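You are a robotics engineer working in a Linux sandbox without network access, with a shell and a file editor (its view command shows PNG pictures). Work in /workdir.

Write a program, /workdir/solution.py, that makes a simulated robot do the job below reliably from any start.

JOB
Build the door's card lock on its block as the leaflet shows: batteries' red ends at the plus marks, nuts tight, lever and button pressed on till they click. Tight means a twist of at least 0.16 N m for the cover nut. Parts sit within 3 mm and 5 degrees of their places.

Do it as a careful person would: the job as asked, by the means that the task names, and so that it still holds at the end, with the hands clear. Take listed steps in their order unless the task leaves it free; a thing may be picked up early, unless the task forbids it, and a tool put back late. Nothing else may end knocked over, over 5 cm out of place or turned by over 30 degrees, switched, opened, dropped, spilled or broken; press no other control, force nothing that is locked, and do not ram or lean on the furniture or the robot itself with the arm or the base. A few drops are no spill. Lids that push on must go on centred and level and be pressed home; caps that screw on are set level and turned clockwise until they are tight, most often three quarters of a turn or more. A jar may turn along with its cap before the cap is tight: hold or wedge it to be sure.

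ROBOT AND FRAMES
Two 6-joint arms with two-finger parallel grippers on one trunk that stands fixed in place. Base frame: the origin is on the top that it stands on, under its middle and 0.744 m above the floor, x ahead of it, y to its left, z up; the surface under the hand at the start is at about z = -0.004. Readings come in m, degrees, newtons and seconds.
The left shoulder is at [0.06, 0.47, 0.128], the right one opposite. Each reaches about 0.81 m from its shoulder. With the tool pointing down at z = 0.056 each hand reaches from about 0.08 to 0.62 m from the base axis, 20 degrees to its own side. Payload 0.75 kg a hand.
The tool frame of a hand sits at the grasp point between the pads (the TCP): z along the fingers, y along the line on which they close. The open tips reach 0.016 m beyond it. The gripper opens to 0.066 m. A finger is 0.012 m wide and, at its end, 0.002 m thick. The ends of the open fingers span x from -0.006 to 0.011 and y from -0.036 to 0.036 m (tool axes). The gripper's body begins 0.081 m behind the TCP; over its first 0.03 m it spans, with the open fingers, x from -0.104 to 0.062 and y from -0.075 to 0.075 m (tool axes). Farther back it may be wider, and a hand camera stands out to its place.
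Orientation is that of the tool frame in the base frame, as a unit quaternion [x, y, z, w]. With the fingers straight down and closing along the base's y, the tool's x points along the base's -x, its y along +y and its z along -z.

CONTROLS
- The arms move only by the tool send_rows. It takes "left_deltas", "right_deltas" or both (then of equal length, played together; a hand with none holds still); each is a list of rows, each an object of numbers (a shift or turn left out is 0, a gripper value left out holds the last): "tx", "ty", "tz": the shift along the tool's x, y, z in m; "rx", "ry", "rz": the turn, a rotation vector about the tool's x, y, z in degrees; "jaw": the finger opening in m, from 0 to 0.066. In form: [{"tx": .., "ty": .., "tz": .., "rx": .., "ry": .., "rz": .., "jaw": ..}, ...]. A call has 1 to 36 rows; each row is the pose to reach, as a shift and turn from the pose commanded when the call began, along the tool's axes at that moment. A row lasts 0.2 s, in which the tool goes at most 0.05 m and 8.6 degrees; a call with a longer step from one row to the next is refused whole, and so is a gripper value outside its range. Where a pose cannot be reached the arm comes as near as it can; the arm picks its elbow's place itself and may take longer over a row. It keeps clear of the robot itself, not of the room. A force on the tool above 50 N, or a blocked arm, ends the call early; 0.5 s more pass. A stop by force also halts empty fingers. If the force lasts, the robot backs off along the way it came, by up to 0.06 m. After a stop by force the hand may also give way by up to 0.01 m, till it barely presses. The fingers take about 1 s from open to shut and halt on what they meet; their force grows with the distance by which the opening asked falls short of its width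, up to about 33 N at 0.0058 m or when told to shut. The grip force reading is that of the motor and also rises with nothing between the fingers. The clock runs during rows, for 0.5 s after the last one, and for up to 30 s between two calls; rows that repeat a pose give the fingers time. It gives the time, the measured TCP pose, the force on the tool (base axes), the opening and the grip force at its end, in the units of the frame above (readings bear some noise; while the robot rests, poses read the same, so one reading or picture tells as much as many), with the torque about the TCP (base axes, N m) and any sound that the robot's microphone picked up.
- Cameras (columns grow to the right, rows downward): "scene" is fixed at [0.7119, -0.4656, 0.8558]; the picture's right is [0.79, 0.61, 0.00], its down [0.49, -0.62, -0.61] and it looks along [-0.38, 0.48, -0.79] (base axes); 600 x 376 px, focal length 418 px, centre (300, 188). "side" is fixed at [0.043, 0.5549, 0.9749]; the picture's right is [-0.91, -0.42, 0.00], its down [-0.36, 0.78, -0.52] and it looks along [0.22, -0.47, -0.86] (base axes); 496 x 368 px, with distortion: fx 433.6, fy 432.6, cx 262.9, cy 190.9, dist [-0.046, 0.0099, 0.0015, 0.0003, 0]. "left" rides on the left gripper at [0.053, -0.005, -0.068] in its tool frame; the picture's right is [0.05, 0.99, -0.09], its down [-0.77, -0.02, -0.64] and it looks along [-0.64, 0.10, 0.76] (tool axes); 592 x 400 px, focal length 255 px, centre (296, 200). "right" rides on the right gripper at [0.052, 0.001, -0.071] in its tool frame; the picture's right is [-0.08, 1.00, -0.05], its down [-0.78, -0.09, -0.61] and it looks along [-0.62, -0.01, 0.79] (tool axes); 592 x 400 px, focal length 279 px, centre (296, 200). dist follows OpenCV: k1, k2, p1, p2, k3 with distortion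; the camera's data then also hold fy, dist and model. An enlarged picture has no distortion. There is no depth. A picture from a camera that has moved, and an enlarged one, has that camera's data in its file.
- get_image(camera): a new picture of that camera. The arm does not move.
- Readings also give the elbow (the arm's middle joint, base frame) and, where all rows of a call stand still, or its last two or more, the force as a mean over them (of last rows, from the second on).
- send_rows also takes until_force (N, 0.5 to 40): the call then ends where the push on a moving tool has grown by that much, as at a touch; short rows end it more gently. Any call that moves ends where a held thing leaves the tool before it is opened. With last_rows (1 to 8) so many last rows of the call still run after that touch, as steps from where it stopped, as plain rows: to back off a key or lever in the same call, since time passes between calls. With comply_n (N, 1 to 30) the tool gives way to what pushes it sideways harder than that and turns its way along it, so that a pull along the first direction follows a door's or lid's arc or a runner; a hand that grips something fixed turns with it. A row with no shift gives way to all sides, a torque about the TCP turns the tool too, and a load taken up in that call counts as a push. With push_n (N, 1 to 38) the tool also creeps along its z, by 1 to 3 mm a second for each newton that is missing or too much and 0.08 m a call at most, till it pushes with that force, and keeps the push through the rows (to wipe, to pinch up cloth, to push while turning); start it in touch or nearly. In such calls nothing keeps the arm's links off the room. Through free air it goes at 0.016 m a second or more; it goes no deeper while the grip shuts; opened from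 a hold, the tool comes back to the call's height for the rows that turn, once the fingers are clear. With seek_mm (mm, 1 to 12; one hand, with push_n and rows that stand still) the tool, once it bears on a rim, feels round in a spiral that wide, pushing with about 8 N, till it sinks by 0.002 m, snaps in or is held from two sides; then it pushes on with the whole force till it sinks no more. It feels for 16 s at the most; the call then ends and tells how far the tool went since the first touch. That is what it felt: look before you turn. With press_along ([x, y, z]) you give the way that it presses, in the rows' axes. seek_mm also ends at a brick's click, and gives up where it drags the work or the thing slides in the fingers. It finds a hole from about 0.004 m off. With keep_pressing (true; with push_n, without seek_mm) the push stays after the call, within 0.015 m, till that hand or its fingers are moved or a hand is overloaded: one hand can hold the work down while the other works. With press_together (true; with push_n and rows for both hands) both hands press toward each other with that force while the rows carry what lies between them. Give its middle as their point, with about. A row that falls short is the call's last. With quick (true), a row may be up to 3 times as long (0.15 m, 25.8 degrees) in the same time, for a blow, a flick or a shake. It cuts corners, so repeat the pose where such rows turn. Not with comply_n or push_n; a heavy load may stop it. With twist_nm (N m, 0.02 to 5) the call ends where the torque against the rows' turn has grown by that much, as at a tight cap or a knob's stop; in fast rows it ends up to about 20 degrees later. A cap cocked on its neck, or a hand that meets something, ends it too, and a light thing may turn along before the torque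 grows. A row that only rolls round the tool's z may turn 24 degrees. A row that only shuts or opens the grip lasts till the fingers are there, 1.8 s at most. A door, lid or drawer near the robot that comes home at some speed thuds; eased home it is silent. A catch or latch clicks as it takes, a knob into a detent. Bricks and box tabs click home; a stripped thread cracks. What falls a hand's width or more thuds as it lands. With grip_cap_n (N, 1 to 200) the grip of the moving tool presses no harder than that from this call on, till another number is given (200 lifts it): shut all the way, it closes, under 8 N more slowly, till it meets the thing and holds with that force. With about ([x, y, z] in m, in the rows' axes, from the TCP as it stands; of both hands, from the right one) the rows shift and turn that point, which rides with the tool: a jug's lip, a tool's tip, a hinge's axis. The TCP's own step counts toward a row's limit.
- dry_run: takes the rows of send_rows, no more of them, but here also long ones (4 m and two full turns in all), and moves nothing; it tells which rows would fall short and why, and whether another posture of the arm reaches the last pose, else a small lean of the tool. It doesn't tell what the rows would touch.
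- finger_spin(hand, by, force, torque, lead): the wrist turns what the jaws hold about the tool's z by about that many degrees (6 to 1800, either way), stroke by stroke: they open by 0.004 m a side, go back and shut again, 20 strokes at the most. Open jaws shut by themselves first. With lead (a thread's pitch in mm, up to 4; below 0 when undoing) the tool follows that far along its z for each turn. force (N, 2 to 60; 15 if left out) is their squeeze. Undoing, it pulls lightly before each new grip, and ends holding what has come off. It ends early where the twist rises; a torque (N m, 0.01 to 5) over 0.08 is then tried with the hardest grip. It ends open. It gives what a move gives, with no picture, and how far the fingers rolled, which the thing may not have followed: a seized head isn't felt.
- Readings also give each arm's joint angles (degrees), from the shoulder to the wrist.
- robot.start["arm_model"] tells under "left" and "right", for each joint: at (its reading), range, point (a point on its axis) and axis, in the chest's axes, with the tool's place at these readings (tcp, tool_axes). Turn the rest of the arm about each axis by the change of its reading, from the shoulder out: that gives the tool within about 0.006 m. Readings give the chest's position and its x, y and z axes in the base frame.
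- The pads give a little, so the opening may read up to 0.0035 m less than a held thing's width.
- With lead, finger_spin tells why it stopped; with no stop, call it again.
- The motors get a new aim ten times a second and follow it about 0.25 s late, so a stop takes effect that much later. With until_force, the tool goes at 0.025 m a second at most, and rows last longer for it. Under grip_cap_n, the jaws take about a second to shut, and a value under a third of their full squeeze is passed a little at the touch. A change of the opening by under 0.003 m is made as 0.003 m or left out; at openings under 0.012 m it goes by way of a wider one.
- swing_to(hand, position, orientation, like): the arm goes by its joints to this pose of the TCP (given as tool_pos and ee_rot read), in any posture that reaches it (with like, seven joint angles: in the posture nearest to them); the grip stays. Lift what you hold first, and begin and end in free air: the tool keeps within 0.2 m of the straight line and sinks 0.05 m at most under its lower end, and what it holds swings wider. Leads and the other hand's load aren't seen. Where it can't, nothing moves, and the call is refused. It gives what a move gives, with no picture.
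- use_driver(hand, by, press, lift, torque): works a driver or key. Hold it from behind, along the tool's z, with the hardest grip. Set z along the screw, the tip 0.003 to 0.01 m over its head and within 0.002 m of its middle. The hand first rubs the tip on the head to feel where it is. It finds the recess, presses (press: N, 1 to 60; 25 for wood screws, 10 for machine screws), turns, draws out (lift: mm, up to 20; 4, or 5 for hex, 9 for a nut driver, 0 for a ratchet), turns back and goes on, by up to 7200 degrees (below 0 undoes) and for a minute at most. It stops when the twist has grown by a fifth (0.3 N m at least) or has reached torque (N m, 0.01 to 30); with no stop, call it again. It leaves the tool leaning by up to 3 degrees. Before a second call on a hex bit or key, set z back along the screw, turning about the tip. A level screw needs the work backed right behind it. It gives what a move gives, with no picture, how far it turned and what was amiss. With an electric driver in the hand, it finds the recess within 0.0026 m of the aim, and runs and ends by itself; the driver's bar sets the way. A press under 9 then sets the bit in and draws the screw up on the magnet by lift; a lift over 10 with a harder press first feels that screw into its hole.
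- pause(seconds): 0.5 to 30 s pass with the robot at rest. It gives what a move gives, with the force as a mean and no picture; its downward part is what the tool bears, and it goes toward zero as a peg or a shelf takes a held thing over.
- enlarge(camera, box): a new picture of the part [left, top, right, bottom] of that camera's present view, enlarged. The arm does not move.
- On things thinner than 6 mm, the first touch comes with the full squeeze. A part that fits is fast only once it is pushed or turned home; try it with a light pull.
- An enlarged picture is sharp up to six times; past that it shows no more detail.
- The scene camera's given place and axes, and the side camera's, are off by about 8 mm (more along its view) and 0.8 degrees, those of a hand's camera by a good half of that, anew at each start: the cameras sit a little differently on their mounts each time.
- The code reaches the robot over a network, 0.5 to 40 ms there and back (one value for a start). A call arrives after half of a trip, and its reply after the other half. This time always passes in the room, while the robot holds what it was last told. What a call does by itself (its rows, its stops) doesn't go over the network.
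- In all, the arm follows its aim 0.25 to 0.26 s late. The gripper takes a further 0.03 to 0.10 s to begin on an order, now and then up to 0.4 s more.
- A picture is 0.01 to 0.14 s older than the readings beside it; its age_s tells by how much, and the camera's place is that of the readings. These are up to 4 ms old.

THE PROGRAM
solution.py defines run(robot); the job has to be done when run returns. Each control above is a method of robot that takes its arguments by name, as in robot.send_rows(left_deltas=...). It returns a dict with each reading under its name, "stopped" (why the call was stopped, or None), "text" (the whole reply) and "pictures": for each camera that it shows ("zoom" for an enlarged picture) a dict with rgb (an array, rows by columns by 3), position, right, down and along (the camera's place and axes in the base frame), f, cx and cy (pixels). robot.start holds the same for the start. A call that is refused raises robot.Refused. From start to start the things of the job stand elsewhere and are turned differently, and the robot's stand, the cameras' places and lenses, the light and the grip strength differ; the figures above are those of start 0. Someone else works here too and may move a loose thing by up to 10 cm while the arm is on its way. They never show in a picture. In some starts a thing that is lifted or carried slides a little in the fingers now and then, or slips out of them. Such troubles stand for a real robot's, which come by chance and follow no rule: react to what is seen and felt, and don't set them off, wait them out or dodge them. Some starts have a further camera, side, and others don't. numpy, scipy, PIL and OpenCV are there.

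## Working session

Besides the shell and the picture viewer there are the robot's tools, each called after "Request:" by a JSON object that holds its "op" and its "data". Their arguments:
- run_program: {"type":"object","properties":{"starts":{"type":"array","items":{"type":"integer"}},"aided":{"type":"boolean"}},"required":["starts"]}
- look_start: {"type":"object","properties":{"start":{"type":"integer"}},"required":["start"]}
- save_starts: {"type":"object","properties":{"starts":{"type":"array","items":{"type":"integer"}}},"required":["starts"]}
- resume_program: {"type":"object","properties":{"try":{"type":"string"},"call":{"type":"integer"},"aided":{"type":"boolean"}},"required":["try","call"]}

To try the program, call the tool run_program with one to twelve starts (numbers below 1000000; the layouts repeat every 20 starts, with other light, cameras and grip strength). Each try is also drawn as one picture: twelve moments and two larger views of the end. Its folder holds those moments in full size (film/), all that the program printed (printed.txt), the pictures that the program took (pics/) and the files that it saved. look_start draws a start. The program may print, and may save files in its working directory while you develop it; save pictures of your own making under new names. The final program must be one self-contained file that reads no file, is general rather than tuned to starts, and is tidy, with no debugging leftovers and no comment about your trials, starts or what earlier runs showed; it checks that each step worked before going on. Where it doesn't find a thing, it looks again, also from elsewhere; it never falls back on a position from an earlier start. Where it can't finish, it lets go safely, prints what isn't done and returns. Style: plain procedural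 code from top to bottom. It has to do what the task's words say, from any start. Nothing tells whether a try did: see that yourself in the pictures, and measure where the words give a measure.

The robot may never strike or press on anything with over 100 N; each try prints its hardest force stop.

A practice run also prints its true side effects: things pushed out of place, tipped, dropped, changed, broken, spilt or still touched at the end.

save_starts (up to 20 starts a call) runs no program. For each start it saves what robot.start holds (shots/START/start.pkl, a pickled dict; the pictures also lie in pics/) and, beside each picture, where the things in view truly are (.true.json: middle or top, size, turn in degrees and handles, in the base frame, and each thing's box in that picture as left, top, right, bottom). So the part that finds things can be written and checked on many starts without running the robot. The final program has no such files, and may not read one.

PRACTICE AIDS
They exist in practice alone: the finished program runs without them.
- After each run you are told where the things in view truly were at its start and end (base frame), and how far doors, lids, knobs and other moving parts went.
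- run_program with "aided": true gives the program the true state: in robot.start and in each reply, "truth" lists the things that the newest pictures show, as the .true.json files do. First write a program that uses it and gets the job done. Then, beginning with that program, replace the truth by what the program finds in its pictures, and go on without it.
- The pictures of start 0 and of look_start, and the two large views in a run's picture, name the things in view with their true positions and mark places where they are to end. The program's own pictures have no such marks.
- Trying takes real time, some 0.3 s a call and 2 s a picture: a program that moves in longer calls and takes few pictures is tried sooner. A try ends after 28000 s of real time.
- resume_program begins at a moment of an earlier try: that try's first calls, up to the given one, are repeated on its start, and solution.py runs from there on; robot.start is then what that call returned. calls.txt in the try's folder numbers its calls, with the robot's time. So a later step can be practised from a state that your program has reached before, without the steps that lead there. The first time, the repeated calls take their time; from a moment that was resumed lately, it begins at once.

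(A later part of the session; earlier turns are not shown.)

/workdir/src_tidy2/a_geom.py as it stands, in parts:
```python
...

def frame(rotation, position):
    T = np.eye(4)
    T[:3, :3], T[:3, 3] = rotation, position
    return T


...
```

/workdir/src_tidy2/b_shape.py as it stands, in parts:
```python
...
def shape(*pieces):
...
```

Request:
{"op": "run_program", "data": {"starts": [216,217,218,219,220,221,222,223,224,225,226,227]}}

```text
start 216: the program ran to its end; ended at 1426 s after 964 calls; force stops 0; side effects: none; picture: runs/061_start216/film.png
truly, at the start (base frame, m): square spindle middle [0.449, 0.232, 0.042], turned 71.0 degrees; spring cassette middle [0.504, 0.346, 0.014], turned 79.0 degrees; clutch wheel middle [0.364, 0.203, 0.014], turned -143.0 degrees; bolt bush middle [0.23, -0.354, 0.015], turned 113.0 degrees; lock motor middle [0.321, 0.267, 0.019], turned 152.0 degrees; reader circuit middle [0.167, 0.094, 0.015], turned 17.0 degrees; battery holder middle [0.37, -0.424, 0.011], turned -160.0 degrees; lock battery middle [0.552, -0.238, 0.004], turned -34.0 degrees; lock battery middle [0.48, -0.237, 0.015], turned -97.0 degrees; lock battery middle [0.233, -0.27, 0.015], turned -159.0 degrees; lock cover middle [0.251, 0.014, 0.029], turned 90.0 degrees; cover nut middle [0.287, -0.17, 0.017], turned -44.0 degrees; cover nut middle [0.295, 0.341, 0.017], turned -87.0 degrees; bolt button middle [0.324, -0.355, 0.02], turned -178.0 degrees; lock lever middle [0.246, 0.296, 0.026], turned -172.0 degrees; lock block middle [0.396, -0.007, 0.05], turned -91.0 degrees
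truly, at the end (base frame, m): square spindle middle [0.396, 0.048, 0.068], turned 89.0 degrees; spring cassette middle [0.397, 0.047, 0.06], turned -1.0 degrees; clutch wheel middle [0.396, 0.047, 0.072], turned -93.0 degrees; bolt bush middle [0.397, 0.095, 0.061], turned 82.0 degrees; lock motor middle [0.396, 0.006, 0.065], turned -91.0 degrees; reader circuit middle [0.394, -0.032, 0.063], turned -91.0 degrees; battery holder middle [0.394, -0.094, 0.062], turned -91.0 degrees; lock battery middle [0.394, -0.094, 0.064], turned 89.0 degrees; lock battery middle [0.412, -0.095, 0.064], turned -91.0 degrees; lock cover middle [0.395, -0.006, 0.073], turned -91.0 degrees; cover nut middle [0.393, -0.143, 0.091], turned -119.0 degrees; cover nut middle [0.397, 0.129, 0.091], turned -16.0 degrees; bolt button middle [0.397, 0.095, 0.095], turned -60.0 degrees; lock lever middle [0.356, 0.049, 0.101], turned -91.0 degrees
Once more: the wheel is not where it was.
The lock is built.

start 217: the program ran to its end; ended at 1437 s after 930 calls; force stops 0; side effects: none; picture: runs/061_start217/film.png
truly, at the start (base frame, m): square spindle middle [0.465, 0.216, 0.039], turned 158.0 degrees; spring cassette middle [0.353, 0.343, 0.011], turned -9.0 degrees; clutch wheel middle [0.407, 0.249, 0.011], turned 113.0 degrees; bolt bush middle [0.543, 0.342, 0.001], turned -105.0 degrees; lock motor middle [0.186, -0.06, 0.016], turned -177.0 degrees; reader circuit middle [0.444, 0.343, 0.014], turned 80.0 degrees; battery holder middle [0.419, -0.373, 0.013], turned 24.0 degrees; lock battery middle [0.465, -0.135, 0.012], turned 81.0 degrees; lock battery middle [0.506, -0.294, 0.001], turned -91.0 degrees; lock battery middle [0.396, -0.277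, 0.012], turned 88.0 degrees; lock cover middle [0.256, -0.02, 0.026], turned 94.0 degrees; cover nut middle [0.216, -0.232, 0.014], turned -108.0 degrees; cover nut middle [0.223, -0.387, 0.014], turned 4.0 degrees; bolt button middle [0.336, -0.385, 0.017], turned -131.0 degrees; lock lever middle [0.206, 0.235, 0.015], turned -70.0 degrees; lock block middle [0.396, -0.02, 0.048], turned -94.0 degrees
truly, at the end (base frame, m): square spindle middle [0.401, 0.035, 0.065], turned -95.0 degrees; spring cassette middle [0.401, 0.035, 0.057], turned -4.0 degrees; clutch wheel middle [0.401, 0.035, 0.069], turned 174.0 degrees; bolt bush middle [0.404, 0.082, 0.058], turned -50.0 degrees; lock motor middle [0.397, -0.008, 0.062], turned -95.0 degrees; reader circuit middle [0.395, -0.044, 0.06], turned -94.0 degrees; battery holder middle [0.39, -0.106, 0.059], turned -94.0 degrees; lock battery middle [0.373, -0.104, 0.061], turned -94.0 degrees; lock battery middle [0.408, -0.108, 0.061], turned -94.0 degrees; lock battery middle [0.39, -0.106, 0.061], turned 86.0 degrees; lock cover middle [0.397, -0.019, 0.07], turned -94.0 degrees; cover nut middle [0.407, 0.116, 0.089], turned 177.0 degrees; cover nut middle [0.386, -0.155, 0.089], turned 132.0 degrees; bolt button middle [0.404, 0.082, 0.092], turned 169.0 degrees; lock lever middle [0.361, 0.038, 0.099], turned -94.0 degrees
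The lock is built.

start 218: the program ran to its end; ended at 1581 s after 1195 calls; force stops 0; side effects: none; picture: runs/061_start218/film.png
truly, at the start (base frame, m): square spindle middle [0.433, 0.197, 0.039], turned 78.0 degrees; spring cassette middle [0.358, 0.326, 0.011], turned 27.0 degrees; clutch wheel middle [0.315, 0.178, 0.011], turned -52.0 degrees; bolt bush middle [0.35, -0.311, 0.011], turned -110.0 degrees; lock motor middle [0.288, 0.215, 0.015], turned -65.0 degrees; reader circuit middle [0.453, 0.34, 0.013], turned -154.0 degrees; battery holder middle [0.385, -0.395, 0.012], turned 3.0 degrees; lock battery middle [0.546, -0.3, 0.009], turned 12.0 degrees; lock battery middle [0.24, -0.355, 0.011], turned 176.0 degrees; lock battery middle [0.505, -0.168, 0.011], turned 77.0 degrees; lock cover middle [0.3, -0.074, 0.026], turned -85.0 degrees; cover nut middle [0.258, 0.329, 0.013], turned -20.0 degrees; cover nut middle [0.289, -0.39, 0.013], turned 162.0 degrees; bolt button middle [0.417, -0.459, 0.005], turned 127.0 degrees; lock lever middle [0.177, 0.145, 0.017], turned 174.0 degrees
truly, at the end (base frame, m): square spindle middle [0.401, 0.007, 0.065], turned 96.0 degrees; spring cassette middle [0.401, 0.007, 0.057], turned 6.0 degrees; clutch wheel middle [0.401, 0.007, 0.069], turned -174.0 degrees; bolt bush middle [0.395, 0.054, 0.057], turned -103.0 degrees; lock motor middle [0.406, -0.036, 0.061], turned -84.0 degrees; reader circuit middle [0.409, -0.071, 0.059], turned -84.0 degrees; battery holder middle [0.417, -0.133, 0.058], turned -84.0 degrees; lock battery middle [0.417, -0.133, 0.061], turned 97.0 degrees; lock battery middle [0.435, -0.132, 0.061], turned -84.0 degrees; lock battery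 middle [0.399, -0.135, 0.061], turned -84.0 degrees; lock cover middle [0.407, -0.048, 0.069], turned -84.0 degrees; cover nut middle [0.392, 0.088, 0.088], turned -109.0 degrees; cover nut middle [0.421, -0.182, 0.088], turned -171.0 degrees; bolt button middle [0.396, 0.054, 0.091], turned 117.0 degrees; lock lever middle [0.362, 0.004, 0.098], turned -85.0 degrees; door lock work board middle [0.348, -0.053, 0.01], turned -84.0 degrees
Once more: the cover slipped out of the fingers.
Once more: the lever slipped out of the fingers.
The lock is built.

start 219: the program ran to its end; ended at 1490 s after 912 calls; force stops 0; side effects: none; picture: runs/061_start219/film.png
truly, at the start (base frame, m): square spindle middle [0.464, 0.285, 0.043], turned 102.0 degrees; spring cassette middle [0.524, 0.409, 0.015], turned 73.0 degrees; clutch wheel middle [0.381, 0.313, 0.015], turned -52.0 degrees; bolt bush middle [0.331, 0.459, 0.01], turned 122.0 degrees; lock motor middle [0.415, 0.353, 0.02], turned -48.0 degrees; reader circuit middle [0.394, 0.466, 0.012], turned 164.0 degrees; battery holder middle [0.334, -0.358, 0.012], turned 75.0 degrees; lock battery middle [0.172, -0.19, 0.016], turned 98.0 degrees; lock battery middle [0.332, -0.23, 0.016], turned 160.0 degrees; lock battery middle [0.212, -0.119, 0.016], turned 71.0 degrees; lock cover middle [0.212, 0.089, 0.03], turned 69.0 degrees; cover nut middle [0.25, -0.196, 0.018], turned -48.0 degrees; cover nut middle [0.248, -0.249, 0.018], turned 46.0 degrees; bolt button middle [0.294, -0.297, 0.021], turned -61.0 degrees; lock lever middle [0.296, 0.293, 0.021], turned 59.0 degrees; lock block middle [0.39, 0.052, 0.051], turned -96.0 degrees
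truly, at the end (base frame, m): square spindle middle [0.395, 0.107, 0.069], turned -5.0 degrees; spring cassette middle [0.395, 0.107, 0.061], turned 84.0 degrees; clutch wheel middle [0.395, 0.107, 0.073], turned 174.0 degrees; bolt bush middle [0.4, 0.154, 0.062], turned -65.0 degrees; lock motor middle [0.39, 0.065, 0.066], turned 84.0 degrees; reader circuit middle [0.386, 0.029, 0.064], turned -96.0 degrees; battery holder middle [0.38, -0.033, 0.063], turned -96.0 degrees; lock battery middle [0.381, -0.033, 0.065], turned 84.0 degrees; lock battery middle [0.399, -0.035, 0.065], turned -96.0 degrees; lock battery middle [0.363, -0.032, 0.065], turned -96.0 degrees; lock cover middle [0.389, 0.053, 0.074], turned -96.0 degrees; cover nut middle [0.404, 0.188, 0.093], turned -120.0 degrees; cover nut middle [0.375, -0.083, 0.092], turned 61.0 degrees; bolt button middle [0.4, 0.154, 0.096], turned -159.0 degrees; lock lever middle [0.356, 0.111, 0.102], turned -96.0 degrees; door lock work board middle [0.331, 0.058, 0.015], turned -96.0 degrees
The lock is built.

start 220: the program ran to its end; ended at 1459 s after 923 calls; force stops 0; side effects: none; picture: runs/061_start220/film.png
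truly, at the start (base frame, m): square spindle middle [0.427, 0.303, 0.041], turned -14.0 degrees; spring cassette middle [0.4, 0.454, 0.008], turned -47.0 degrees; clutch wheel middle [0.473, 0.341, 0.013], turned -128.0 degrees; bolt bush middle [0.455, 0.377, 0.013], turned 87.0 degrees; lock motor middle [0.33, 0.247, 0.017], turned -178.0 degrees; reader circuit middle [0.218, 0.402, 0.015], turned -77.0 degrees; battery holder middle [0.241, -0.254, 0.014], turned -178.0 degrees; lock battery middle [0.501, -0.234, 0.013], turned 60.0 degrees; lock battery middle [0.326, -0.142, 0.013], turned 176.0 degrees; lock battery middle [0.205, -0.038, 0.013], turned -137.0 degrees; lock cover middle [0.277, 0.041, 0.028], turned 98.0 degrees; cover nut middle [0.321, -0.198, 0.015], turned -21.0 degrees; cover nut middle [0.333, -0.37, 0.005], turned -4.0 degrees; bolt button middle [0.386, -0.376, 0.007], turned 86.0 degrees; lock lever middle [0.173, 0.269, 0.016], turned -60.0 degrees; lock block middle [0.412, 0.048, 0.049], turned -86.0 degrees
truly, at the end (base frame, m): square spindle middle [0.409, 0.103, 0.067], turned -177.0 degrees; spring cassette middle [0.409, 0.103, 0.059], turned -87.0 degrees; clutch wheel middle [0.409, 0.103, 0.071], turned -178.0 degrees; lock motor middle [0.411, 0.061, 0.063], turned -87.0 degrees; reader circuit middle [0.414, 0.023, 0.061], turned -87.0 degrees; battery holder middle [0.417, -0.04, 0.06], turned -86.0 degrees; lock battery middle [0.435, -0.039, 0.062], turned -86.0 degrees; lock battery middle [0.417, -0.039, 0.062], turned 94.0 degrees; lock battery middle [0.399, -0.041, 0.062], turned -87.0 degrees; lock cover middle [0.412, 0.048, 0.072], turned -87.0 degrees; cover nut middle [0.42, -0.088, 0.09],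 turned 172.0 degrees; cover nut middle [0.404, 0.184, 0.09], turned 137.0 degrees; bolt button middle [0.406, 0.15, 0.093], turned 0.0 degrees; lock lever middle [0.369, 0.101, 0.1], turned -87.0 degrees; lock block middle [0.412, 0.048, 0.049], turned -87.0 degrees; door lock work board middle [0.352, 0.044, 0.012], turned -86.0 degrees
The lock is built.

start 221: the program ran to its end; ended at 1433 s after 841 calls; force stops 0; side effects: none; picture: runs/061_start221/film.png
truly, at the start (base frame, m): square spindle middle [0.451, 0.321, 0.042], turned 107.0 degrees; spring cassette middle [0.513, 0.464, 0.012], turned 121.0 degrees; clutch wheel middle [0.294, 0.283, 0.014], turned -170.0 degrees; bolt bush middle [0.441, 0.482, 0.003], turned -70.0 degrees; lock motor middle [0.182, 0.155, 0.018], turned -21.0 degrees; reader circuit middle [0.312, 0.425, 0.016], turned 65.0 degrees; battery holder middle [0.465, -0.264, 0.015], turned 29.0 degrees; lock battery middle [0.424, -0.212, 0.015], turned -168.0 degrees; lock battery middle [0.378, -0.17, 0.015], turned 96.0 degrees; lock battery middle [0.19, -0.142, 0.015], turned 34.0 degrees; lock cover middle [0.26, 0.078, 0.029], turned 92.0 degrees; cover nut middle [0.284, -0.213, 0.016], turned 179.0 degrees; cover nut middle [0.314, -0.337, 0.005], turned -169.0 degrees; bolt button middle [0.379, -0.275, 0.019], turned -173.0 degrees; lock lever middle [0.226, 0.348, 0.026], turned 179.0 degrees; lock block middle [0.398, 0.081, 0.05], turned -91.0 degrees
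truly, at the end (base frame, m): square spindle middle [0.396, 0.137, 0.068], turned -2.0 degrees; spring cassette middle [0.396, 0.137, 0.06], turned 179.0 degrees; bolt bush middle [0.397, 0.184, 0.06], turned -88.0 degrees; lock motor middle [0.395, 0.093, 0.064], turned 88.0 degrees; reader circuit middle [0.394, 0.059, 0.062], turned -92.0 degrees; battery holder middle [0.392, -0.004, 0.061], turned -92.0 degrees; lock battery middle [0.41, -0.004, 0.064], turned -92.0 degrees; lock battery middle [0.392, -0.004, 0.064], turned 88.0 degrees; lock battery middle [0.375, -0.005, 0.064], turned -92.0 degrees; lock cover middle [0.393, 0.082, 0.073], turned -92.0 degrees; cover nut middle [0.398, 0.218, 0.091], turned 134.0 degrees; cover nut middle [0.39, -0.054, 0.091], turned 20.0 degrees; bolt button middle [0.397, 0.184, 0.095], turned 95.0 degrees; lock lever middle [0.356, 0.138, 0.101], turned -92.0 degrees; lock block middle [0.394, 0.082, 0.05], turned -92.0 degrees; door lock work board middle [0.339, 0.082, 0.013], turned -91.0 degrees
Once more: the nut is not on its stud.
Once more: the button slipped out of the fingers.
The lock is built.

start 222: the program ran to its end; ended at 1412 s after 900 calls; force stops 0; side effects: none; picture: runs/061_start222/film.png
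truly, at the start (base frame, m): square spindle middle [0.431, 0.189, 0.038], turned -87.0 degrees; spring cassette middle [0.281, 0.296, 0.01], turned -85.0 degrees; clutch wheel middle [0.314, 0.163, 0.01], turned 20.0 degrees; bolt bush middle [0.364, 0.32, 0.01], turned -162.0 degrees; lock motor middle [0.291, 0.226, 0.014], turned -49.0 degrees; reader circuit middle [0.475, 0.291, 0.012], turned -127.0 degrees; battery holder middle [0.458, -0.395, 0.011], turned -132.0 degrees; lock battery middle [0.224, -0.371, 0.011], turned -169.0 degrees; lock battery middle [0.37, -0.332, 0.011], turned 3.0 degrees; lock battery middle [0.259, -0.241, 0.011], turned 20.0 degrees; lock cover middle [0.255, -0.065, 0.025], turned 94.0 degrees; cover nut middle [0.288, -0.302, 0.012], turned 133.0 degrees; cover nut middle [0.342, -0.408, 0.012], turned -128.0 degrees; bolt button middle [0.373, -0.39, 0.015], turned 91.0 degrees; lock lever middle [0.19, 0.174, 0.016], turned 31.0 degrees; lock block middle [0.4, -0.054, 0.046], turned -86.0 degrees
truly, at the end (base frame, m): square spindle middle [0.395, 0.0, 0.064], turned 93.0 degrees; spring cassette middle [0.395, 0.0, 0.056], turned -86.0 degrees; clutch wheel middle [0.395, 0.0, 0.068], turned 3.0 degrees; bolt bush middle [0.392, 0.047, 0.056], turned -67.0 degrees; lock motor middle [0.397, -0.042, 0.06], turned 93.0 degrees; reader circuit middle [0.401, -0.079, 0.058], turned -86.0 degrees; battery holder middle [0.405, -0.141, 0.057], turned -86.0 degrees; lock battery middle [0.424, -0.14, 0.06], turned -86.0 degrees; lock battery middle [0.405, -0.142, 0.06], turned 93.0 degrees; lock battery middle [0.388, -0.143, 0.06], turned -87.0 degrees; lock cover middle [0.399, -0.055, 0.069], turned -86.0 degrees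; cover nut middle [0.389, 0.081, 0.087], turned 137.0 degrees; cover nut middle [0.409, -0.19, 0.087], turned -113.0 degrees; bolt button middle [0.391, 0.047, 0.091], turned 94.0 degrees; lock lever middle [0.355, -0.003, 0.097], turned -85.0 degrees; lock block middle [0.399, -0.054, 0.046], turned -86.0 degrees
Once more: the holder has moved.
The lock is built.

start 223: the program ran to its end; ended at 1422 s after 811 calls; force stops 0; side effects: none; picture: runs/061_start223/film.png
truly, at the start (base frame, m): square spindle middle [0.491, 0.265, 0.042], turned -142.0 degrees; spring cassette middle [0.468, 0.403, 0.014], turned -66.0 degrees; clutch wheel middle [0.439, 0.253, 0.014], turned -142.0 degrees; bolt bush middle [0.391, 0.447, 0.004], turned 37.0 degrees; lock motor middle [0.226, 0.204, 0.019], turned -9.0 degrees; reader circuit middle [0.376, 0.368, 0.017], turned 168.0 degrees; battery holder middle [0.253, -0.353, 0.012], turned -5.0 degrees; lock battery middle [0.451, -0.208, 0.015], turned 24.0 degrees; lock battery middle [0.166, -0.178, 0.015], turned 93.0 degrees; lock battery middle [0.244, -0.137, 0.015], turned 105.0 degrees; lock cover middle [0.269, 0.05, 0.029], turned 83.0 degrees; cover nut middle [0.244, -0.203, 0.017], turned 76.0 degrees; cover nut middle [0.284, -0.276, 0.017], turned 143.0 degrees; bolt button middle [0.376, -0.252, 0.02], turned 48.0 degrees; lock lever middle [0.239, 0.324, 0.017], turned -110.0 degrees; lock block middle [0.413, 0.032, 0.05], turned -97.0 degrees
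truly, at the end (base frame, m): square spindle middle [0.419, 0.087, 0.068], turned -7.0 degrees; spring cassette middle [0.419, 0.086, 0.06], turned -7.0 degrees; clutch wheel middle [0.419, 0.086, 0.072], turned -7.0 degrees; bolt bush middle [0.425, 0.134, 0.061], turned 12.0 degrees; lock motor middle [0.414, 0.045, 0.065], turned 84.0 degrees; reader circuit middle [0.41, 0.008, 0.063], turned -97.0 degrees; battery holder middle [0.403, -0.053, 0.062], turned -97.0 degrees; lock battery middle [0.421, -0.055, 0.064], turned -98.0 degrees; lock battery middle [0.402, -0.053, 0.064], turned 83.0 degrees; lock battery middle [0.385, -0.051, 0.064], turned -98.0 degrees; lock cover middle [0.412, 0.033, 0.073], turned -97.0 degrees; cover nut middle [0.429, 0.168, 0.091], turned -53.0 degrees; cover nut middle [0.396, -0.102, 0.091], turned 160.0 degrees; bolt button middle [0.425, 0.134, 0.095], turned 46.0 degrees; lock lever middle [0.38, 0.092, 0.101], turned -97.0 degrees; door lock work board middle [0.353, 0.04, 0.014], turned -97.0 degrees
The lock is built.

start 224: the program ran to its end; ended at 1541 s after 925 calls; force stops 0; side effects: none; picture: runs/061_start224/film.png
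truly, at the start (base frame, m): square spindle middle [0.466, 0.234, 0.043], turned -15.0 degrees; spring cassette middle [0.436, 0.4, 0.01], turned 122.0 degrees; clutch wheel middle [0.392, 0.27, 0.015], turned 34.0 degrees; bolt bush middle [0.364, -0.316, 0.016], turned -170.0 degrees; lock motor middle [0.205, 0.12, 0.02], turned -166.0 degrees; reader circuit middle [0.293, 0.372, 0.018], turned -52.0 degrees; battery holder middle [0.241, -0.355, 0.017], turned -127.0 degrees; lock battery middle [0.25, -0.288, 0.016], turned 154.0 degrees; lock battery middle [0.542, -0.245, 0.016], turned 174.0 degrees; lock battery middle [0.262, -0.238, 0.016], turned 36.0 degrees; lock cover middle [0.285, -0.016, 0.03], turned 93.0 degrees; cover nut middle [0.372, -0.365, 0.018], turned -133.0 degrees; cover nut middle [0.458, 0.307, 0.018], turned 153.0 degrees; bolt button middle [0.407, -0.425, 0.01], turned 6.0 degrees; lock lever middle [0.269, 0.24, 0.022], turned 75.0 degrees; lock block middle [0.43, -0.008, 0.052], turned -87.0 degrees
truly, at the end (base frame, m): square spindle middle [0.427, 0.047, 0.069], turned 3.0 degrees; spring cassette middle [0.427, 0.048, 0.061], turned -87.0 degrees; clutch wheel middle [0.427, 0.047, 0.073], turned -179.0 degrees; bolt bush middle [0.424, 0.094, 0.062], turned -150.0 degrees; lock motor middle [0.429, 0.004, 0.066], turned 93.0 degrees; reader circuit middle [0.432, -0.032, 0.064], turned -87.0 degrees; battery holder middle [0.435, -0.094, 0.063], turned -87.0 degrees; lock battery middle [0.454, -0.092, 0.065], turned -87.0 degrees; lock battery middle [0.436, -0.093, 0.065], turned 93.0 degrees; lock battery middle [0.418, -0.094, 0.065], turned -87.0 degrees; lock cover middle [0.431, -0.008, 0.074], turned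 -87.0 degrees; cover nut middle [0.438, -0.143, 0.093], turned -125.0 degrees; cover nut middle [0.422, 0.128, 0.093], turned 49.0 degrees; bolt button middle [0.424, 0.094, 0.096], turned 104.0 degrees; lock lever middle [0.387, 0.045, 0.103], turned -86.0 degrees
Once more: the lever slipped out of the fingers.
The lock is built.

start 225: the program ran to its end; ended at 1450 s after 1170 calls; force stops 0; side effects: none; picture: runs/061_start225/film.png
truly, at the start (base frame, m): square spindle middle [0.447, 0.348, 0.038], turned 7.0 degrees; spring cassette middle [0.399, 0.474, 0.01], turned -90.0 degrees; clutch wheel middle [0.35, 0.352, 0.01], turned -31.0 degrees; bolt bush middle [0.294, -0.179, 0.01], turned -94.0 degrees; lock motor middle [0.442, 0.389, 0.014], turned -136.0 degrees; reader circuit middle [0.204, 0.482, 0.012], turned 58.0 degrees; battery holder middle [0.243, -0.258, 0.011], turned -41.0 degrees; lock battery middle [0.216, -0.096, 0.01], turned 104.0 degrees; lock battery middle [0.225, -0.182, 0.01], turned 94.0 degrees; lock battery middle [0.475, -0.147, 0.01], turned 132.0 degrees; lock cover middle [0.232, 0.127, 0.025], turned 89.0 degrees; cover nut middle [0.475, 0.441, 0.012], turned 114.0 degrees; cover nut middle [0.267, -0.103, 0.012], turned 96.0 degrees; bolt button middle [0.314, -0.25, 0.015], turned -128.0 degrees; lock lever middle [0.188, 0.363, 0.013], turned -56.0 degrees; lock block middle [0.393, 0.109, 0.046], turned -91.0 degrees
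truly, at the end (base frame, m): square spindle middle [0.393, 0.163, 0.064], turned -91.0 degrees; spring cassette middle [0.393, 0.163, 0.056], turned -1.0 degrees; clutch wheel middle [0.393, 0.164, 0.068], turned 177.0 degrees; bolt bush middle [0.394, 0.21, 0.056], turned -114.0 degrees; lock motor middle [0.392, 0.121, 0.06], turned 89.0 degrees; reader circuit middle [0.392, 0.085, 0.058], turned -91.0 degrees; battery holder middle [0.391, 0.022, 0.057], turned -91.0 degrees; lock battery middle [0.373, 0.022, 0.059], turned -91.0 degrees; lock battery middle [0.409, 0.022, 0.059], turned -91.0 degrees; lock battery middle [0.391, 0.022, 0.06], turned 90.0 degrees; lock cover middle [0.391, 0.11, 0.069], turned -91.0 degrees; cover nut middle [0.395, 0.245, 0.087], turned 30.0 degrees; cover nut middle [0.389, -0.027, 0.087], turned -89.0 degrees; bolt button middle [0.394, 0.211, 0.09], turned 135.0 degrees; lock lever middle [0.354, 0.165, 0.097], turned -91.0 degrees; lock block middle [0.392, 0.109, 0.046], turned -91.0 degrees
The lock is built.

start 226: the program ran to its end; ended at 1425 s after 861 calls; force stops 0; side effects: none; picture: runs/061_start226/film.png
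truly, at the start (base frame, m): square spindle middle [0.424, 0.245, 0.042], turned -22.0 degrees; spring cassette middle [0.488, 0.381, 0.014], turned -26.0 degrees; clutch wheel middle [0.15, 0.048, 0.014], turned -68.0 degrees; bolt bush middle [0.411, 0.391, 0.015], turned -125.0 degrees; lock motor middle [0.267, 0.221, 0.019], turned 160.0 degrees; reader circuit middle [0.323, 0.359, 0.017], turned -38.0 degrees; battery holder middle [0.351, -0.418, 0.01], turned -31.0 degrees; lock battery middle [0.129, -0.179, 0.015], turned 122.0 degrees; lock battery middle [0.485, -0.353, 0.004], turned 21.0 degrees; lock battery middle [0.281, -0.265, 0.015], turned 146.0 degrees; lock cover middle [0.213, 0.019, 0.029], turned 86.0 degrees; cover nut middle [0.188, -0.226, 0.017], turned -101.0 degrees; cover nut middle [0.135, -0.304, 0.017], turned -46.0 degrees; bolt button middle [0.234, -0.4, 0.01], turned -17.0 degrees; lock lever middle [0.184, 0.314, 0.021], turned 60.0 degrees; lock block middle [0.358, 0.009, 0.051], turned -94.0 degrees
truly, at the end (base frame, m): spring cassette middle [0.362, 0.065, 0.06], turned -4.0 degrees; clutch wheel middle [0.362, 0.064, 0.072], turned -6.0 degrees; bolt bush middle [0.365, 0.111, 0.061], turned 138.0 degrees; lock motor middle [0.359, 0.022, 0.065], turned 86.0 degrees; battery holder middle [0.353, -0.077, 0.062], turned -94.0 degrees; lock battery middle [0.336, -0.076, 0.064], turned -94.0 degrees; lock battery middle [0.371, -0.078, 0.064], turned -94.0 degrees; lock battery middle [0.353, -0.077, 0.064], turned 87.0 degrees; lock cover middle [0.359, 0.008, 0.073], turned -94.0 degrees; cover nut middle [0.368, 0.145, 0.092], turned -133.0 degrees; cover nut middle [0.349, -0.126, 0.092], turned -4.0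 degrees; bolt button middle [0.365, 0.111, 0.095], turned 113.0 degrees; lock lever middle [0.323, 0.067, 0.102], turned -94.0 degrees
The lock is built.

start 227: the simulator could not run this start; take another
```

```bash
cd /workdir && ls runs/061_start216/film; ls runs/061_start216/pics | wc -l; ls runs/061_start216/pics | head -5; cat dev/mont.py; head -5 runs/061_start216/calls.txt; grep -n -i -E "click|thud|crack" runs/061_start216/calls.txt | head
```

```text
00_0s.png
01_51s.png
02_99s.png
03_169s.png
04_241s.png
05_338s.png
06_479s.png
07_661s.png
08_906s.png
09_1063s.png
10_1242s.png
11_1426s.png
316
000_left.json
000_left.png
000_right.json
000_right.png
000_scene.json
import sys, cv2, numpy as np, glob
def mont(files, out, cols=2, rot=False, scale=1.0, label=True):
    ims=[]
    for f in files:
        im=cv2.imread(f) if isinstance(f,str) else f
        if rot: im=np.ascontiguousarray(im[::-1,::-1])
        if scale!=1: im=cv2.resize(im,None,fx=scale,fy=scale,interpolation=cv2.INTER_AREA if scale<1 else cv2.INTER_CUBIC)
        if label and isinstance(f,str): cv2.putText(im,f.split('/')[-1][:-4],(3,12),cv2.FONT_HERSHEY_SIMPLEX,0.45,(0,255,255),1)
        ims.append(im)
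    H=max(i.shape[0] for i in ims); W=max(i.shape[1] for i in ims)
    rows=(len(ims)+cols-1)//cols
    M=np.zeros((rows*H,cols*W,3),np.uint8)
    for k,im in enumerate(ims):
        M[k//cols*H:k//cols*H+im.shape[0],k%cols*W:k%cols*W+im.shape[1]]=im
    cv2.imwrite(out,M)
if __name__=='__main__':
    import argparse
    a=argparse.ArgumentParser(); a.add_argument('out'); a.add_argument('files',nargs='+'); a.add_argument('-c',type=int,default=2); a.add_argument('-r',action='store_true'); a.add_argument('-s',type=float,default=1.0)
    a=a.parse_args(); mont(a.files,a.out,a.c,a.r,a.s)
1 5.0 s send_rows
2 5.0 s enlarge
3 8.3 s send_rows
4 8.3 s enlarge
5 12.6 s send_rows
```

```bash
cd /workdir && cat > /tmp/chk.py <<'EOF'
import numpy as np
D={
216:"spindle .396 .048 .068 89;cassette .397 .047 .06 -1;wheel .396 .047 .072 -93;bush .397 .095 .061 82;motor .396 .006 .065 -91;reader .394 -.032 .063 -91;holder .394 -.094 .062 -91;battery .394 -.094 .064 89;battery .412 -.095 .064 -91;cover .395 -.006 .073 -91;nut .393 -.143 .091 0;nut .397 .129 .091 0;button .397 .095 .095 0;lever .356 .049 .101 -91",
217:"spindle .401 .035 .065 -95;cassette .401 .035 .057 -4;wheel .401 .035 .069 174;bush .404 .082 .058 0;motor .397 -.008 .062 -95;reader .395 -.044 .06 -94;holder .39 -.106 .059 -94;battery .373 -.104 .061 -94;battery .408 -.108 .061 -94;battery .39 -.106 .061 86;cover .397 -.019 .07 -94;nut .407 .116 .089 0;nut .386 -.155 .089 0;button .404 .082 .092 0;lever .361 .038 .099 -94",
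218:"spindle .401 .007 .065 96;cassette .401 .007 .057 6;wheel .401 .007 .069 -174;bush .395 .054 .057 0;motor .406 -.036 .061 -84;reader .409 -.071 .059 -84;holder .417 -.133 .058 -84;battery .417 -.133 .061 97;battery .435 -.132 .061 -84;battery .399 -.135 .061 -84;cover .407 -.048 .069 -84;nut .392 .088 .088 0;nut .421 -.182 .088 0;button .396 .054 .091 0;lever .362 .004 .098 -85",
219:"spindle .395 .107 .069 -5;cassette .395 .107 .061 84;wheel .395 .107 .073 174;bush .4 .154 .062 0;motor .39 .065 .066 84;reader .386 .029 .064 -96;holder .38 -.033 .063 -96;battery .381 -.033 .065 84;battery .399 -.035 .065 -96;battery .363 -.032 .065 -96;cover .389 .053 .074 -96;nut .404 .188 .093 0;nut .375 -.083 .092 0;button .4 .154 .096 0;lever .356 .111 .102 -96",
220:"spindle .409 .103 .067 -177;cassette .409 .103 .059 -87;wheel .409 .103 .071 -178;motor .411 .061 .063 -87;reader .414 .023 .061 -87;holder .417 -.04 .06 -86;battery .435 -.039 .062 -86;battery .417 -.039 .062 94;battery .399 -.041 .062 -87;cover .412 .048 .072 -87;nut .42 -.088 .09 0;nut .404 .184 .09 0;button .406 .15 .093 0;lever .369 .101 .1 -87",
221:"spindle .396 .137 .068 -2;cassette .396 .137 .06 179;bush .397 .184 .06 0;motor .395 .093 .064 88;reader .394 .059 .062 -92;holder .392 -.004 .061 -92;battery .41 -.004 .064 -92;battery .392 -.004 .064 88;battery .375 -.005 .064 -92;cover .393 .082 .073 -92;nut .398 .218 .091 0;nut .39 -.054 .091 0;button .397 .184 .095 0;lever .356 .138 .101 -92",
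222:"spindle .395 0 .064 93;cassette .395 0 .056 -86;wheel .395 0 .068 3;bush .392 .047 .056 0;motor .397 -.042 .06 93;reader .401 -.079 .058 -86;holder .405 -.141 .057 -86;battery .424 -.14 .06 -86;battery .405 -.142 .06 93;battery .388 -.143 .06 -87;cover .399 -.055 .069 -86;nut .389 .081 .087 0;nut .409 -.19 .087 0;button .391 .047 .091 0;lever .355 -.003 .097 -85",
223:"spindle .419 .087 .068 -7;cassette .419 .086 .06 -7;wheel .419 .086 .072 -7;bush .425 .134 .061 0;motor .414 .045 .065 84;reader .41 .008 .063 -97;holder .403 -.053 .062 -97;battery .421 -.055 .064 -98;battery .402 -.053 .064 83;battery .385 -.051 .064 -98;cover .412 .033 .073 -97;nut .429 .168 .091 0;nut .396 -.102 .091 0;button .425 .134 .095 0;lever .38 .092 .101 -97",
224:"spindle .427 .047 .069 3;cassette .427 .048 .061 -87;wheel .427 .047 .073 -179;bush .424 .094 .062 0;motor .429 .004 .066 93;reader .432 -.032 .064 -87;holder .435 -.094 .063 -87;battery .454 -.092 .065 -87;battery .436 -.093 .065 93;battery .418 -.094 .065 -87;cover .431 -.008 .074 -87;nut .438 -.143 .093 0;nut .422 .128 .093 0;button .424 .094 .096 0;lever .387 .045 .103 -86",
225:"spindle .393 .163 .064 -91;cassette .393 .163 .056 -1;wheel .393 .164 .068 177;bush .394 .21 .056 0;motor .392 .121 .06 89;reader .392 .085 .058 -91;holder .391 .022 .057 -91;battery .373 .022 .059 -91;battery .409 .022 .059 -91;battery .391 .022 .06 90;cover .391 .11 .069 -91;nut .395 .245 .087 0;nut .389 -.027 .087 0;button .394 .211 .09 0;lever .354 .165 .097 -91",
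226:"cassette .362 .065 .06 -4;wheel .362 .064 .072 -6;bush .365 .111 .061 0;motor .359 .022 .065 86;holder .353 -.077 .062 -94;battery .336 -.076 .064 -94;battery .371 -.078 .064 -94;battery .353 -.077 .064 87;cover .359 .008 .073 -94;nut .368 .145 .092 0;nut .349 -.126 .092 0;button .365 .111 .095 0;lever .323 .067 .102 -94"}
rows={}
for s,t in D.items():
    P=[(p.split()[0],np.array(p.split()[1:],float)) for p in t.split(';')]
    n=sorted([v for k,v in P if k=='nut'],key=lambda v:v[1])
    o=(n[0][:3]+n[1][:3])/2; d=n[0][:2]-n[1][:2]; a=np.arctan2(d[1],d[0])
    R=np.array([[np.cos(a),np.sin(a),0],[-np.sin(a),np.cos(a),0],[0,0,1]])
    for k,v in P:
        r=R@(v[:3]-o)*1000; y=v[3]-np.degrees(a)
        per={'spindle':90,'cassette':90,'wheel':90,'motor':180}.get(k,360)
        if k=='battery':
            k+=str(int(round(r[1]/18))); y-=180*(k=='battery0')
        if k=='nut': k+=str(int(np.sign(r[0])))
        y=0 if k[:3] in('nut','bus','but') else (y+per/2)%per-per/2
        rows.setdefault(k,[]).append([*r,y])
for k,v in rows.items():
    v=np.array(v); m=np.median(v,0)
    print(f"{k:10s} n={len(v)} median {m[:3].round(1)} max dev {np.linalg.norm(v[:,:3]-m[:3],axis=1).max():.1f} mm, max yaw {abs(v[:,3]).max():.1f}")
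EOF
python3 /tmp/chk.py
```

```text
spindle    n=10 median [-54.7   0.2 -23. ] max dev 1.0 mm, max yaw 1.2
cassette   n=11 median [-54.7   0.2 -31. ] max dev 1.5 mm, max yaw 0.7
wheel      n=10 median [-54.6   0.1 -19. ] max dev 1.2 mm, max yaw 2.4
bush       n=10 median [-1.018e+02 -1.000e-01 -3.100e+01] max dev 1.2 mm, max yaw 0.0
motor      n=11 median [-12.1  -0.3 -27. ] max dev 1.7 mm, max yaw 1.2
reader     n=10 median [ 24.6   0.5 -29. ] max dev 1.7 mm, max yaw 0.4
holder     n=11 median [ 86.7   0.3 -30. ] max dev 1.5 mm, max yaw 0.6
battery0   n=11 median [ 86.7   0.5 -27. ] max dev 1.5 mm, max yaw 1.3
battery1   n=11 median [ 86.6  18.6 -27.5] max dev 1.8 mm, max yaw 1.0
cover      n=11 median [  0.  -0. -18.] max dev 1.9 mm, max yaw 0.4
nut1       n=11 median [136.  -0.   0.] max dev 0.6 mm, max yaw 0.0
nut-1      n=11 median [-136.    0.    0.] max dev 0.6 mm, max yaw 0.0
button     n=11 median [-101.8   -0.     3. ] max dev 1.1 mm, max yaw 0.0
lever      n=11 median [-54.9 -39.6  10. ] max dev 1.0 mm, max yaw 1.1
battery-1  n=10 median [ 86.9 -17.1 -27.7] max dev 1.7 mm, max yaw 1.2
```

```bash
cd /workdir && cat > /tmp/crop.py <<'EOF'
import cv2, glob, json, numpy as np
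B={216:(.396,-.007,.06),220:(.412,.048,.06),221:(.396,.082,.06),226:(.358,.009,.06)}
rows=[]
for s,p in B.items():
    d=f'runs/061_start{s}'
    c=json.load(open(d+'/pics/000_scene.json'))
    if s==216: print(c)
    c=c.get('camera',c)
    v=np.array(p)-np.array(c['position'])
    row=[]
    for f in sorted(glob.glob(d+'/film/*.png'))[6:10]:
        im=cv2.imread(f); k=im.shape[1]/(2*c['cx'])
        u=int(k*(c['cx']+c['f']*v@np.array(c['right'])/(v@np.array(c['along'])))); w=int(k*(c['cy']+c['f']*v@np.array(c['down'])/(v@np.array(c['along']))))
        r=int(75*k)
        cr=cv2.resize(im[max(w-r,0):w+r,max(u-r,0):u+r],(380,380),interpolation=cv2.INTER_CUBIC)
        cv2.putText(cr,f'{s} '+f.split('/')[-1],(3,14),0,0.5,(0,255,255),1)
        row.append(cr)
    rows.append(np.hstack(row))
cv2.imwrite('v/chk061.png',np.vstack(rows))
EOF
python3 /tmp/crop.py
```

```text
{'position': [1.0801, -0.1747, 0.6976], 'right': [0.1748, 0.9846, 0.0], 'down': [0.6032, -0.1071, -0.7903], 'along': [-0.7782, 0.1381, -0.6127], 'f': 503.7, 'cx': 300.0, 'cy': 188.0, 'age_s': 0.044}
```

View /workdir/v/chk061.png

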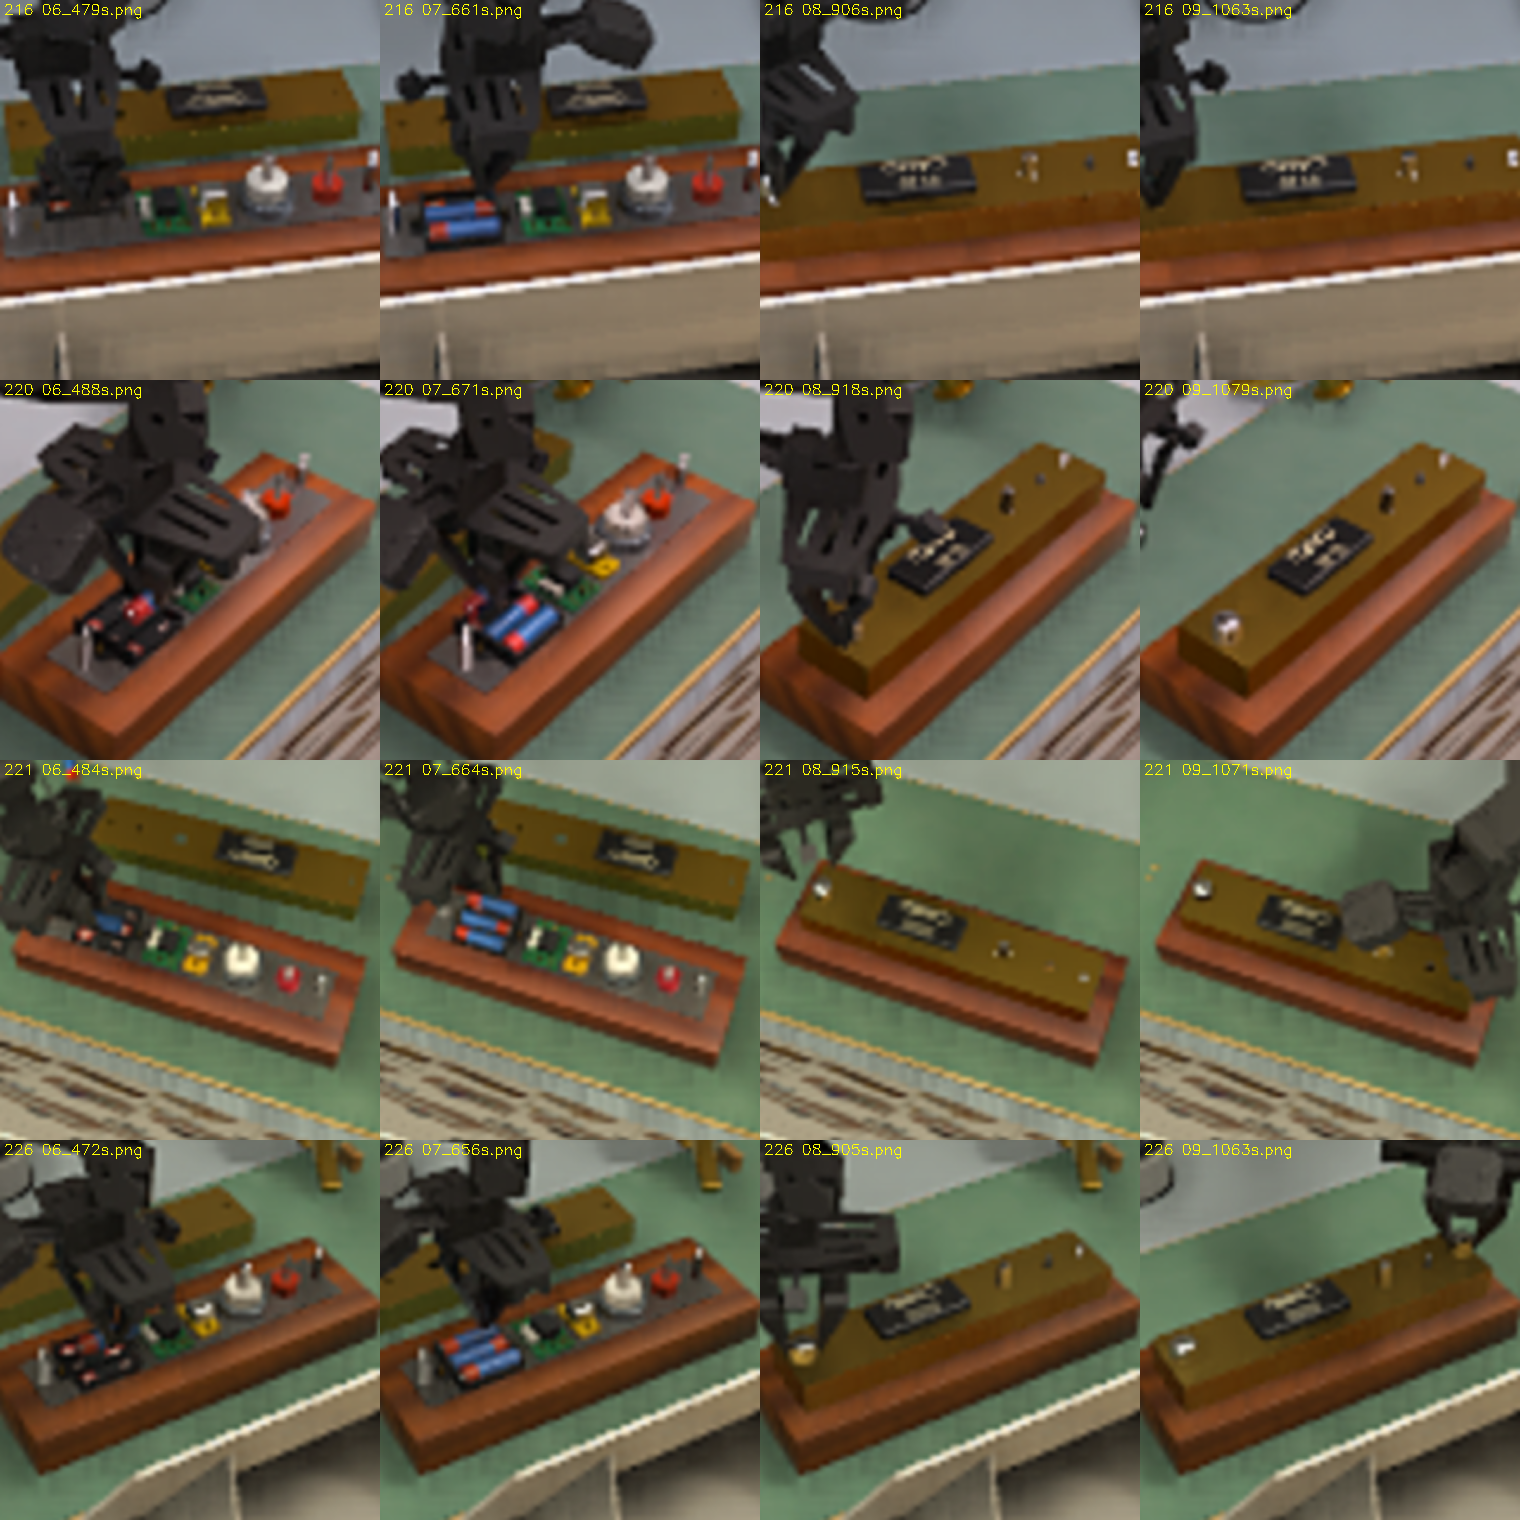

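```bash
cd /workdir && d=runs/061_start216; awk '$4=="enlarge"||$4=="get_image"{n++; if($2>655&&$2<800) print n, $0}' $d/calls.txt; ls $d/pics/*.png | sed 's/.*\///' | tr '\n' ' ' | cut -c1-2600
```

```text
95 469 662.9 s enlarge
96 536 688.0 s enlarge
97 538 690.3 s enlarge
98 546 702.0 s enlarge
99 548 710.1 s enlarge
100 555 719.4 s enlarge
101 558 724.5 s enlarge
102 560 726.5 s enlarge
103 566 735.2 s enlarge
104 568 740.5 s enlarge
105 570 742.7 s enlarge
106 586 767.0 s enlarge
107 589 771.0 s enlarge
000_left.png 000_right.png 000_scene.png 000_side.png 002_zoom.png 005_zoom.png 007_left.png 010_left.png 012_left.png 015_left.png 017_left.png 020_left.png 023_left.png 025_left.png 030_right.png 033_right.png 035_right.png 038_right.png 040_right.png 043_right.png 046_right.png 048_right.png 053_zoom.png 054_zoom.png 057_zoom.png 058_zoom.png 060_zoom.png 061_zoom.png 063_zoom.png 064_zoom.png 068_zoom.png 069_zoom.png 071_zoom.png 072_zoom.png 075_zoom.png 076_zoom.png 078_zoom.png 079_zoom.png 084_zoom.png 087_zoom.png 097_zoom.png 1002_zoom.png 1004_zoom.png 1006_zoom.png 100_zoom.png 1019_zoom.png 102_zoom.png 113_zoom.png 116_zoom.png 118_zoom.png 125_zoom.png 127_zoom.png 129_zoom.png 141_zoom.png 259_zoom.png 261_zoom.png 268_zoom.png 270_zoom.png 272_zoom.png 283_zoom.png 288_zoom.png 292_zoom.png 293_zoom.png 297_zoom.png 299_zoom.png 308_zoom.png 311_zoom.png 314_zoom.png 324_zoom.png 329_zoom.png 331_zoom.png 336_zoom.png 339_zoom.png 341_zoom.png 352_zoom.png 356_zoom.png 358_zoom.png 367_zoom.png 369_zoom.png 371_zoom.png 382_zoom.png 385_zoom.png 387_zoom.png 394_zoom.png 397_zoom.png 399_zoom.png 412_zoom.png 417_zoom.png 419_zoom.png 424_zoom.png 426_zoom.png 428_zoom.png 439_zoom.png 442_zoom.png 462_zoom.png 466_zoom.png 468_zoom.png 477_zoom.png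 480_zoom.png 482_zoom.png 490_zoom.png 493_zoom.png 511_zoom.png 578_zoom.png 580_zoom.png 589_zoom.png 591_zoom.png 598_zoom.png 601_zoom.png 603_zoom.png 610_zoom.png 612_zoom.png 614_zoom.png 630_zoom.png 633_zoom.png 652_zoom.png 655_zoom.png 657_zoom.png 663_zoom.png 666_zoom.png 669_zoom.png 674_zoom.png 679_zoom.png 690_zoom.png 695_zoom.png 697_zoom.png 702_zoom.png 704_zoom.png 706_zoom.png 717_zoom.png 725_zoom.png 734_zoom.png 743_zoom.png 753_zoom.png 768_zoom.png 802_zoom.png 805_zoom.png 807_zoom.png 812_zoom.png 814_zoom.png 816_zoom.png 826_zoom.png 834_zoom.png 842_zoom.png 853_zoom.png 862_zoom.png 875_zoom.png 895_zoom.png 916_zoom.png 925_zoom.png 927_zoom.png 934_zoom.png 937_zoom.png 939_zoom.png 947_zoom.png 959_zoom.png 994_zoom.png 997_zoom.png 
```

```bash
cd /workdir && d=runs/061_start216/pics; python3 dev/mont.py v/chk216.png $d/511_zoom.png $d/578_zoom.png $d/580_zoom.png $d/589_zoom.png -c 2 -s 0.7; cmp solution.py dev/solution_tidy2.py && echo same
```

```text
same
```

View /workdir/v/chk216.png

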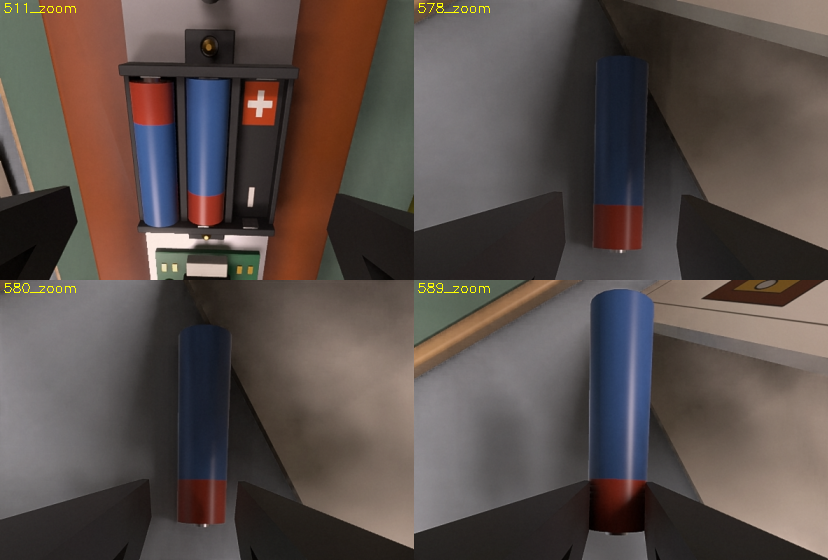

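```bash
cd /workdir && d=runs/061_start216/pics; python3 dev/mont.py v/chk216b.png $d/614_zoom.png $d/630_zoom.png $d/633_zoom.png $d/652_zoom.png -c 2 -s 0.7
```

```text
(no output)
```

View /workdir/v/chk216b.png

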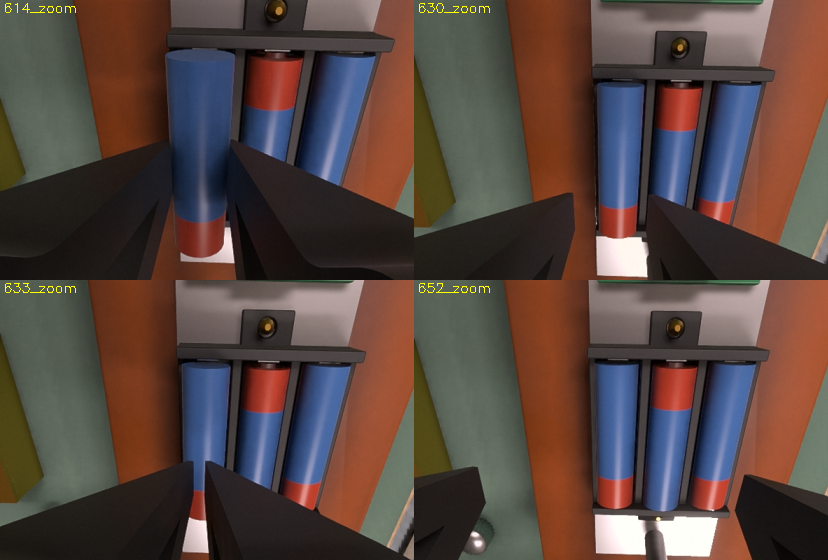

